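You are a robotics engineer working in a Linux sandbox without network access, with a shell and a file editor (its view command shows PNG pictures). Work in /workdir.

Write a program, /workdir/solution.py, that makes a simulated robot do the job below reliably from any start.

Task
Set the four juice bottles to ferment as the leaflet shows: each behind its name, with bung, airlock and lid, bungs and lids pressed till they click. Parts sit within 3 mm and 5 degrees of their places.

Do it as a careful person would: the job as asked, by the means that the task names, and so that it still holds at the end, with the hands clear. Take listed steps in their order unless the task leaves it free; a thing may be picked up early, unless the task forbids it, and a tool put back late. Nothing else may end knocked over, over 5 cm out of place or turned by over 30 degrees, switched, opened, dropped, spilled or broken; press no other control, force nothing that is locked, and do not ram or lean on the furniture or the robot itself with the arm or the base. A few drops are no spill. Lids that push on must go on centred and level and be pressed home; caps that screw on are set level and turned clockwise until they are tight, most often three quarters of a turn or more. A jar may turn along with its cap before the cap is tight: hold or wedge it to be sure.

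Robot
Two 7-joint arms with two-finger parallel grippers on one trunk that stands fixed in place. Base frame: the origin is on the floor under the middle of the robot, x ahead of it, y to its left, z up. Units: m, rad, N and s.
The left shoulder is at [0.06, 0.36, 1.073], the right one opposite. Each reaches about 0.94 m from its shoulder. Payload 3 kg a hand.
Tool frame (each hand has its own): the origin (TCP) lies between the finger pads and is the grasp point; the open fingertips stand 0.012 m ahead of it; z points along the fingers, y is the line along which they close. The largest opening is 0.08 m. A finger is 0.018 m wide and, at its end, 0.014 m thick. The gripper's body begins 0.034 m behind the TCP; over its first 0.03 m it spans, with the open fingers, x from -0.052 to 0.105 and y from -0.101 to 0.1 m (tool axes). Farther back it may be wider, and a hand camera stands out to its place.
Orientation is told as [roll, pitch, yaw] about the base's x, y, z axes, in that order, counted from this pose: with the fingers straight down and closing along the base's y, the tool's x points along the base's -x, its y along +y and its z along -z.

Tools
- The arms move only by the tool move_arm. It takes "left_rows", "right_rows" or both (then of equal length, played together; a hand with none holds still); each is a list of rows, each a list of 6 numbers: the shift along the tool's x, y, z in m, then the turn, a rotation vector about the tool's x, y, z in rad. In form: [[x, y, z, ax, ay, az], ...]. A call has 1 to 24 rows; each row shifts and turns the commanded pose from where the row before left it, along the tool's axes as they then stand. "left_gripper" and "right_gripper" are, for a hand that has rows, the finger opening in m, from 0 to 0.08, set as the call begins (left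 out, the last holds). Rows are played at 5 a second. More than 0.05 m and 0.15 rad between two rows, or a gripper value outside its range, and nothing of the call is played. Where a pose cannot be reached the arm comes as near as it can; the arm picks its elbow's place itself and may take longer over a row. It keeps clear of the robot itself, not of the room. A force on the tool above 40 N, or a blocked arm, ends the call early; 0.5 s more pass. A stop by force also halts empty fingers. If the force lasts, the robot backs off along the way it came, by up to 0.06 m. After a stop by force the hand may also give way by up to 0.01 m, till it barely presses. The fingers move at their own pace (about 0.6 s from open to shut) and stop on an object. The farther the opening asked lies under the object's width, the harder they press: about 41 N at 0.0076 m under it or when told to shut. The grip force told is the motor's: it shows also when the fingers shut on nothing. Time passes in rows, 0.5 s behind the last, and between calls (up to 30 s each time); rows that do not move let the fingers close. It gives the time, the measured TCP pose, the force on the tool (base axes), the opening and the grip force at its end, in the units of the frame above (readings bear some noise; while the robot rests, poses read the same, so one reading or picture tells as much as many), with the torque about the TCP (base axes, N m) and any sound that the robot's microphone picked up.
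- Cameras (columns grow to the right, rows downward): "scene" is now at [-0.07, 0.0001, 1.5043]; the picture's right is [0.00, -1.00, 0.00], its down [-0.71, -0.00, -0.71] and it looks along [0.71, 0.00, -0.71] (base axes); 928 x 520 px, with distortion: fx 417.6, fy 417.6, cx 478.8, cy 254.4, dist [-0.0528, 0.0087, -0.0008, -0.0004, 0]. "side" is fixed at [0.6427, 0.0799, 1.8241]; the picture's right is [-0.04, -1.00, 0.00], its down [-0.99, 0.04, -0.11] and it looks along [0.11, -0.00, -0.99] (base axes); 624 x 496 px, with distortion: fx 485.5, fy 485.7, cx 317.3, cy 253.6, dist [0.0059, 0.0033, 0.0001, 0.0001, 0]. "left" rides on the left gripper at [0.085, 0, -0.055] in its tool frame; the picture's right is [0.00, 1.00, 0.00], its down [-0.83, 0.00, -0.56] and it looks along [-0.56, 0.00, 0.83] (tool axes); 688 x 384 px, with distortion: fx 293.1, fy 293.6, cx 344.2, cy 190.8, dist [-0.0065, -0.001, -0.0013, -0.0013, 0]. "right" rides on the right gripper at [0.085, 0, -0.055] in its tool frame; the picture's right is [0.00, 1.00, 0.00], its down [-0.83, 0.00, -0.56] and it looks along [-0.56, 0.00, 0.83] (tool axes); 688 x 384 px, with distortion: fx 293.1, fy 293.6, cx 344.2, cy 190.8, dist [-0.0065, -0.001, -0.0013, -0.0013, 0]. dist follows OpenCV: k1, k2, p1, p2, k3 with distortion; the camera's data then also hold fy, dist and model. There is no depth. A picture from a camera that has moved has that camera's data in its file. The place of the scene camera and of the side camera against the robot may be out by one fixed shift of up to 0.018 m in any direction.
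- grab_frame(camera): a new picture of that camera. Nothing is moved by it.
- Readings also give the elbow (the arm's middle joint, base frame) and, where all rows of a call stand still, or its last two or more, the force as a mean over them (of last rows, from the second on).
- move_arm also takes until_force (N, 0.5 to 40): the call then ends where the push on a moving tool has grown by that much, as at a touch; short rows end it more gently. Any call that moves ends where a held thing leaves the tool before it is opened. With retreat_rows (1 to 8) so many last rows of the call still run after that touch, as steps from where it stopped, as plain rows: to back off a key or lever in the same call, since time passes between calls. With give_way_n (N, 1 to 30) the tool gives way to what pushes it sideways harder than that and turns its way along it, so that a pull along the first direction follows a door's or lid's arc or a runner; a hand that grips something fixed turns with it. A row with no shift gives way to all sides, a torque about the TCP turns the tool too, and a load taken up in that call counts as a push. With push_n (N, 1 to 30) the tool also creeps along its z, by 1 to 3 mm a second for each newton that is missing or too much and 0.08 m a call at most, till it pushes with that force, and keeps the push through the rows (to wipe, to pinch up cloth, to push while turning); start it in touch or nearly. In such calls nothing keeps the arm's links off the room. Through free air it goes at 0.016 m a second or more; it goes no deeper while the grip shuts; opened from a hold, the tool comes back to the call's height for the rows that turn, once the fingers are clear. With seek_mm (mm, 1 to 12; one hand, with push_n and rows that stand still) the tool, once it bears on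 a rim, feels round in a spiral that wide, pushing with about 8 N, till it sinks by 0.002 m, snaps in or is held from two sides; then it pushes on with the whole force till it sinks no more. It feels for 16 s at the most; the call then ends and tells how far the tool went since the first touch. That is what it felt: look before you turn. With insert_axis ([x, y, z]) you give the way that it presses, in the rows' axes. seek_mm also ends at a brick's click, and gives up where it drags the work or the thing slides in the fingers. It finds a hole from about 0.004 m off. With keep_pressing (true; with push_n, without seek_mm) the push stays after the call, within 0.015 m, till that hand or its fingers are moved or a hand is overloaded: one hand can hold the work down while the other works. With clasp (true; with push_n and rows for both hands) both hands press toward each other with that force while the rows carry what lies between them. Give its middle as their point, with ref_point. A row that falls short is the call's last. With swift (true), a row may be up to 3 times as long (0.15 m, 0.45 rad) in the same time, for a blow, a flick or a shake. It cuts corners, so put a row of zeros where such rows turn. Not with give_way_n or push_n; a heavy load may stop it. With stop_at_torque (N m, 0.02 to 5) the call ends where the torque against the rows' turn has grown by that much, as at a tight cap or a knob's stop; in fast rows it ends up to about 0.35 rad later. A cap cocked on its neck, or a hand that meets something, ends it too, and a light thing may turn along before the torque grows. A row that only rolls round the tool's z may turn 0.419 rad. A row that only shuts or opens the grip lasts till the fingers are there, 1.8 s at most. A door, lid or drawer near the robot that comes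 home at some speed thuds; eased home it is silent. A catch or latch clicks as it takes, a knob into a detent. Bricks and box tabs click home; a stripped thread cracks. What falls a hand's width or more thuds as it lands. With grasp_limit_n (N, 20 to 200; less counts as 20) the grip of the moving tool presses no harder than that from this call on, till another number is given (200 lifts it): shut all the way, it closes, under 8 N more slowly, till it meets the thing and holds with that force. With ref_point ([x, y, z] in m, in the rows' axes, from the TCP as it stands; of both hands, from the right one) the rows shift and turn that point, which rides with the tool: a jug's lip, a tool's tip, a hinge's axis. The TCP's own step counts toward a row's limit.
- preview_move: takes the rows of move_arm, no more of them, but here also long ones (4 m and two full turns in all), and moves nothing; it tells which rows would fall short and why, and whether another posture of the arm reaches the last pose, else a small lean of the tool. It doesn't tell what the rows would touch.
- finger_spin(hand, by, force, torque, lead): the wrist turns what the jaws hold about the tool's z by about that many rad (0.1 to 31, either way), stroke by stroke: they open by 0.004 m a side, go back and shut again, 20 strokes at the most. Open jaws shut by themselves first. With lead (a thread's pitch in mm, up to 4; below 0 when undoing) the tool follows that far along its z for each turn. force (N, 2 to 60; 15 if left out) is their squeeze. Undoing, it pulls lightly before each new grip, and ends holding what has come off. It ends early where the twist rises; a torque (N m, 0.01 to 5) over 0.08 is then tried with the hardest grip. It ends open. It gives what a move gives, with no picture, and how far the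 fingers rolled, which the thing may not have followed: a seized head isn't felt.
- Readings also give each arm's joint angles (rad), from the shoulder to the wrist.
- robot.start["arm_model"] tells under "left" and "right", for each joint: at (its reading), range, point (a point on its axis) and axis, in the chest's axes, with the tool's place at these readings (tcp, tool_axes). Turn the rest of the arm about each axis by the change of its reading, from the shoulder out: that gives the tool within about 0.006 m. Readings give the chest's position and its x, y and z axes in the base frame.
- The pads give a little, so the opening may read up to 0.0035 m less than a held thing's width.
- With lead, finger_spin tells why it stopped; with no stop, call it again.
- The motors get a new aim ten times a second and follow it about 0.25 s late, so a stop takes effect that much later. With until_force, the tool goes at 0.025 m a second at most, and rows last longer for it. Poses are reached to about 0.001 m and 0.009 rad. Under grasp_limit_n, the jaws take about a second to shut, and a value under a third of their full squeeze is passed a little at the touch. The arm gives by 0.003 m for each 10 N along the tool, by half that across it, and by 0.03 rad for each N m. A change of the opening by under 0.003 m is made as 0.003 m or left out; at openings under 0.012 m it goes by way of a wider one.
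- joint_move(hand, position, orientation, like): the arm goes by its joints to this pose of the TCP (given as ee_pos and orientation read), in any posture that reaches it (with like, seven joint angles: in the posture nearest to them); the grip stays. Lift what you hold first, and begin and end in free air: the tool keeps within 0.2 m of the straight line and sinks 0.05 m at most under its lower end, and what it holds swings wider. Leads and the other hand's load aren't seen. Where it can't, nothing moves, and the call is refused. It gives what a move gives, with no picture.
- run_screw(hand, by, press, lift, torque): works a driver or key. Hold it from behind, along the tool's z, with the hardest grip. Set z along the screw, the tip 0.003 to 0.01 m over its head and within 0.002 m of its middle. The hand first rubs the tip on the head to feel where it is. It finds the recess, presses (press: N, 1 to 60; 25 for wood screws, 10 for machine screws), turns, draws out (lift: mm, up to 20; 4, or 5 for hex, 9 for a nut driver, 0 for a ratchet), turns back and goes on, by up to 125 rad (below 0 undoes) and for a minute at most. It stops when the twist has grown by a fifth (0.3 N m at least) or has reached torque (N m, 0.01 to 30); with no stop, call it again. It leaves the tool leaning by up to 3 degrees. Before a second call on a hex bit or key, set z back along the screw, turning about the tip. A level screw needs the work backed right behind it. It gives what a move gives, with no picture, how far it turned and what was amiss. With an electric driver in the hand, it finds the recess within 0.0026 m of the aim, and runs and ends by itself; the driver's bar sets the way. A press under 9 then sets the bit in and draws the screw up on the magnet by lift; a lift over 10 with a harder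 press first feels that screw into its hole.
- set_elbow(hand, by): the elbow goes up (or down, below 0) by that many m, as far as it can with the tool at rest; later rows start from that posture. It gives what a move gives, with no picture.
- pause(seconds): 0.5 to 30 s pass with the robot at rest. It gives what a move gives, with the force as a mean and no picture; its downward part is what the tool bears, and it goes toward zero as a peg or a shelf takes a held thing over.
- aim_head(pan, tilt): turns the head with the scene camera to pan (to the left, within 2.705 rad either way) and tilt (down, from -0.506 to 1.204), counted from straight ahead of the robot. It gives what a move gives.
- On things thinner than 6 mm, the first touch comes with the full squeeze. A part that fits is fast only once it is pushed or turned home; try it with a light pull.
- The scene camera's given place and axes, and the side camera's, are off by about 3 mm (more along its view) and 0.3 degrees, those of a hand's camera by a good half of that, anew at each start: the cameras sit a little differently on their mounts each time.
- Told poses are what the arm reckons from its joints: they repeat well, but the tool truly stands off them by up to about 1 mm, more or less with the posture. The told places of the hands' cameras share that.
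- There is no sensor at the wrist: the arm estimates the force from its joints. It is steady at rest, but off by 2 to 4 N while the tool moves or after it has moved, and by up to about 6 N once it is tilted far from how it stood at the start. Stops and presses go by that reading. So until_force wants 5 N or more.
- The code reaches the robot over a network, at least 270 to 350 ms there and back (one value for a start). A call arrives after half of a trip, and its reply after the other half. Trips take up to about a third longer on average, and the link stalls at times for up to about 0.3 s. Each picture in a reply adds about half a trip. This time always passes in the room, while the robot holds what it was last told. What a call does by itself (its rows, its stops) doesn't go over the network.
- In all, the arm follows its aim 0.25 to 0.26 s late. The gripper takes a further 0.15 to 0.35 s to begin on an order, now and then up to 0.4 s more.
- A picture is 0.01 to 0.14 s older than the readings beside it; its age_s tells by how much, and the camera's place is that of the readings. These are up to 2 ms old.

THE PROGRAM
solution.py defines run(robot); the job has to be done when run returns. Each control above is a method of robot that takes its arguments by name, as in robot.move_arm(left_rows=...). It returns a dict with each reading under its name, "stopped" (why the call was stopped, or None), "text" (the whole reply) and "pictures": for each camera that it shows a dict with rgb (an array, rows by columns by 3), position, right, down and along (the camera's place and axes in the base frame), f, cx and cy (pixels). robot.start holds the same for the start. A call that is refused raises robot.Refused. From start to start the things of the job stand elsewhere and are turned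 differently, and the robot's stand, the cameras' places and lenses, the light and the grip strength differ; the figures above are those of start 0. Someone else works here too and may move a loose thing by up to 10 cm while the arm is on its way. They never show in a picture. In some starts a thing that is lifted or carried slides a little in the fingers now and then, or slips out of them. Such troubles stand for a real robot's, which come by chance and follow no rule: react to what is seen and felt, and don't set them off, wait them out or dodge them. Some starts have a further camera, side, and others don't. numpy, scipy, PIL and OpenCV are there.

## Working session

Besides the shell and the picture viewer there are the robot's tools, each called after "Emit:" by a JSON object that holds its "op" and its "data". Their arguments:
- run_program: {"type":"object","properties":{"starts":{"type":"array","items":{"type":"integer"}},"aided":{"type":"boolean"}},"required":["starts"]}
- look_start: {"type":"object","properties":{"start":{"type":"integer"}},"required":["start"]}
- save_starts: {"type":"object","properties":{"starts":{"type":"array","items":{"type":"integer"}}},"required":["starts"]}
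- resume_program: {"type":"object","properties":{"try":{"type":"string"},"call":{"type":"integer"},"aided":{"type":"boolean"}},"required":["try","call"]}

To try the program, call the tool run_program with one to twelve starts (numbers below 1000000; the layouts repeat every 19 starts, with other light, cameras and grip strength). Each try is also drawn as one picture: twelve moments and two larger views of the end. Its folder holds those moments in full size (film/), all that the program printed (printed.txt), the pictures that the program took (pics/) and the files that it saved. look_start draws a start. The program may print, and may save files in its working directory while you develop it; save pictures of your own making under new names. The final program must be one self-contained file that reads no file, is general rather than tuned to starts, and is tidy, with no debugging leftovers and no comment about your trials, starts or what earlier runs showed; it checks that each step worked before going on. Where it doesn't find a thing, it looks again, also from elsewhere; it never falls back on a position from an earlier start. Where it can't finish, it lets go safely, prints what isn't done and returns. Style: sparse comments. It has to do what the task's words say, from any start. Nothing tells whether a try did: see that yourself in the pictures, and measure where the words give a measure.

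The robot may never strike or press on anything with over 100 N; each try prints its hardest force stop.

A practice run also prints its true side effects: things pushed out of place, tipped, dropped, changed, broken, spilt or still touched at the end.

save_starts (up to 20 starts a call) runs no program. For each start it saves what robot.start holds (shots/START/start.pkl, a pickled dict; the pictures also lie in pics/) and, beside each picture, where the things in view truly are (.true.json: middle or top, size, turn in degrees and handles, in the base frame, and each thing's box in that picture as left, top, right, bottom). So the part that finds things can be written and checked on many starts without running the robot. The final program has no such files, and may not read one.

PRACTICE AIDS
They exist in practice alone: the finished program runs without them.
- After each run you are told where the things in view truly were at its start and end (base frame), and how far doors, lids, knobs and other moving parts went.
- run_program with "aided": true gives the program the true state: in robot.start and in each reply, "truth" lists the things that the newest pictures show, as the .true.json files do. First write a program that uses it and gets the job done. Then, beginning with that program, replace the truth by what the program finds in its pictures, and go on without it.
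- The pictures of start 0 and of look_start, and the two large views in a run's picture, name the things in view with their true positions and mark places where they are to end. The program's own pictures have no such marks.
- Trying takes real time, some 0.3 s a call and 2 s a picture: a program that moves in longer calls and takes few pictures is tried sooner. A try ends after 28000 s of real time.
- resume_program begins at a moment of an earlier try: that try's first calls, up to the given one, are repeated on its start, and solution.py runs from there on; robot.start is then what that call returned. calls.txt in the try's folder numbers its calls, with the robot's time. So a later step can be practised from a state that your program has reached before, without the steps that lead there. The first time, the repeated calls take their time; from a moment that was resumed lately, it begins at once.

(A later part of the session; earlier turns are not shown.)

View /workdir/dev/a.png

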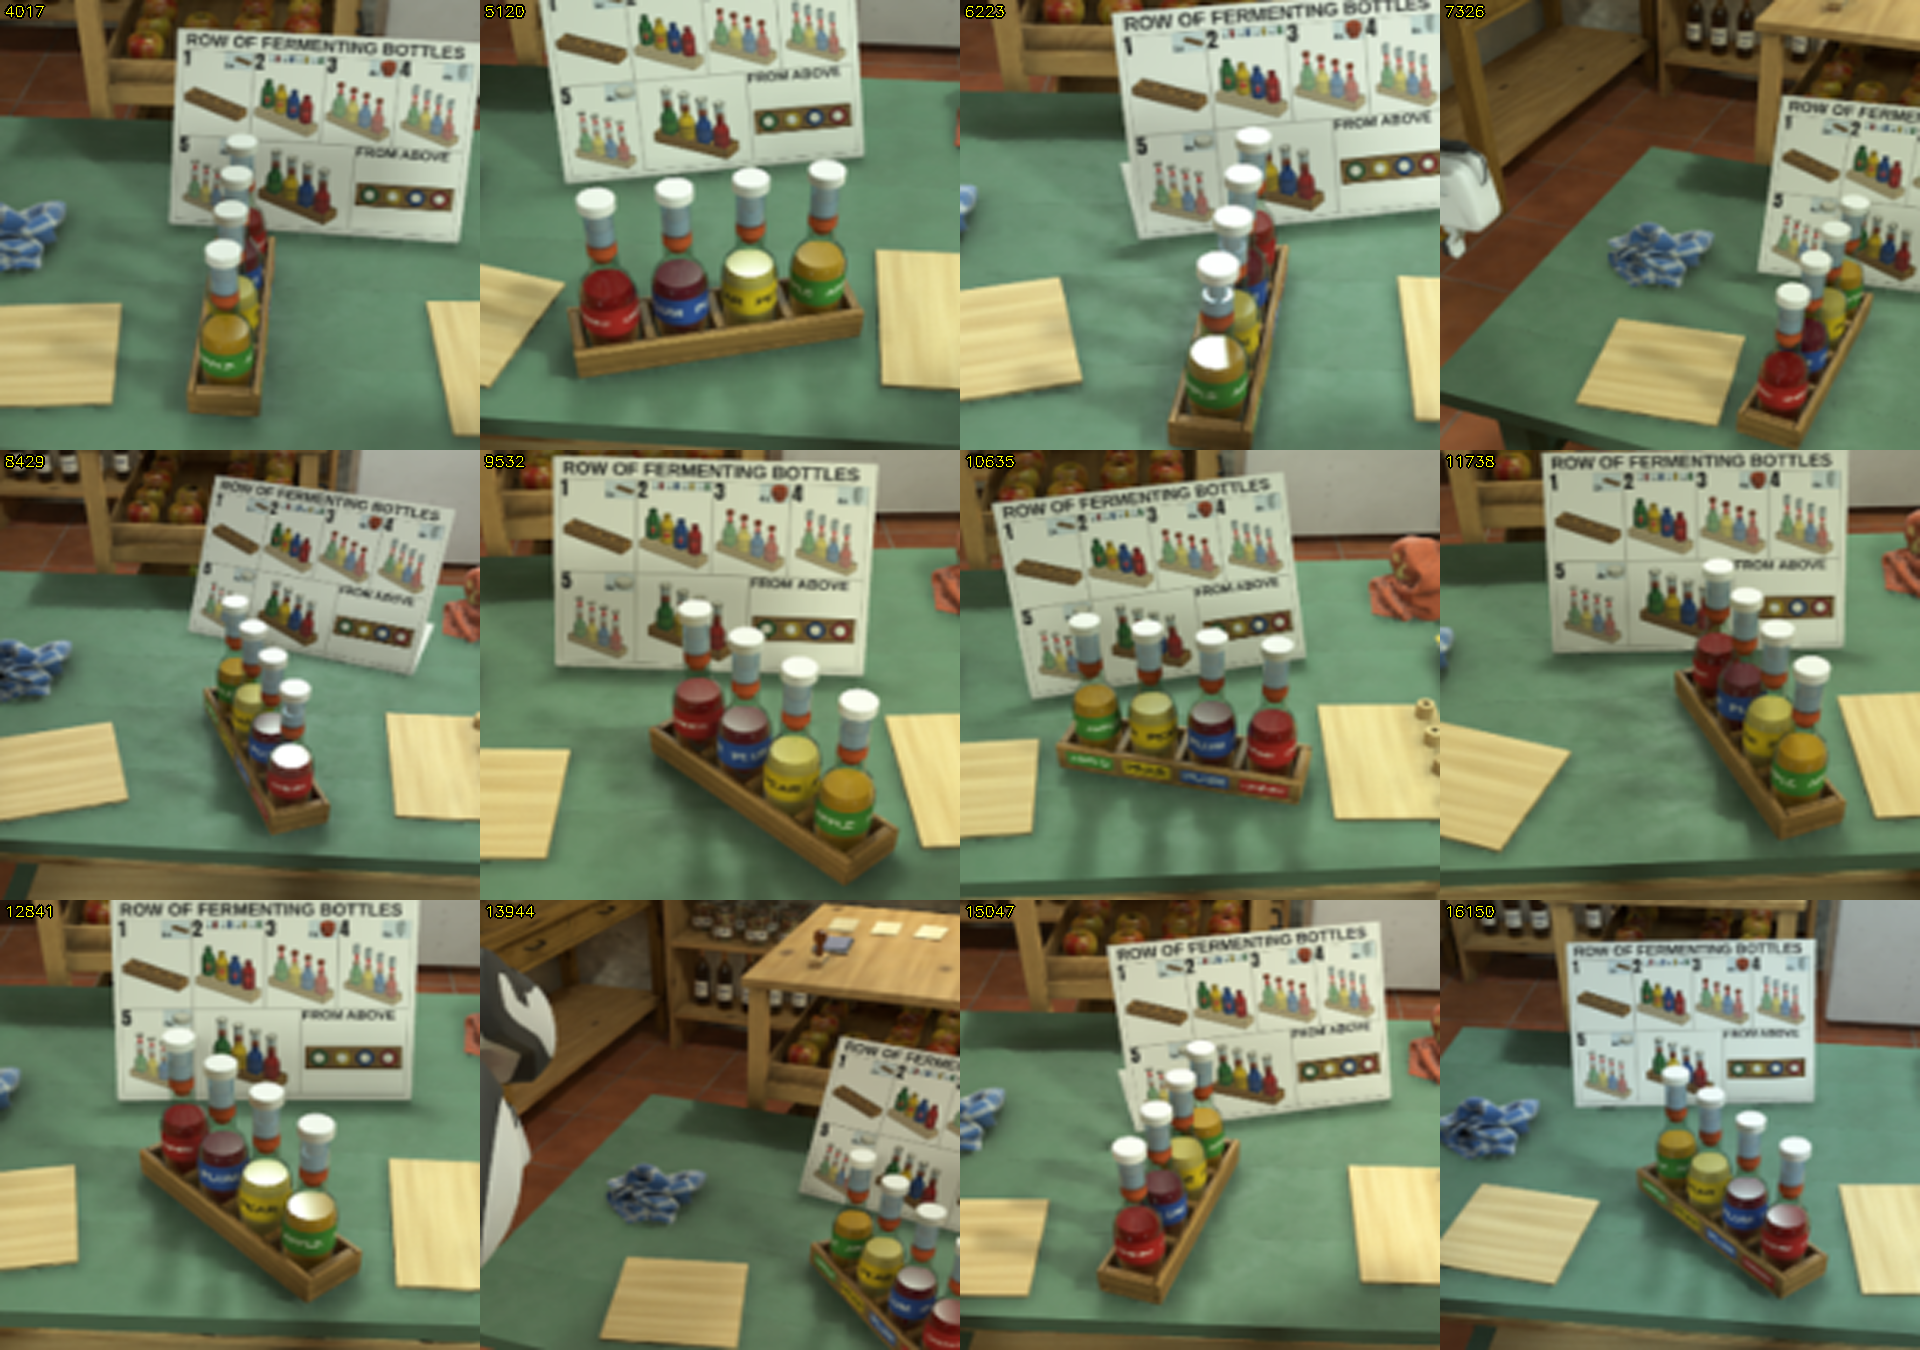

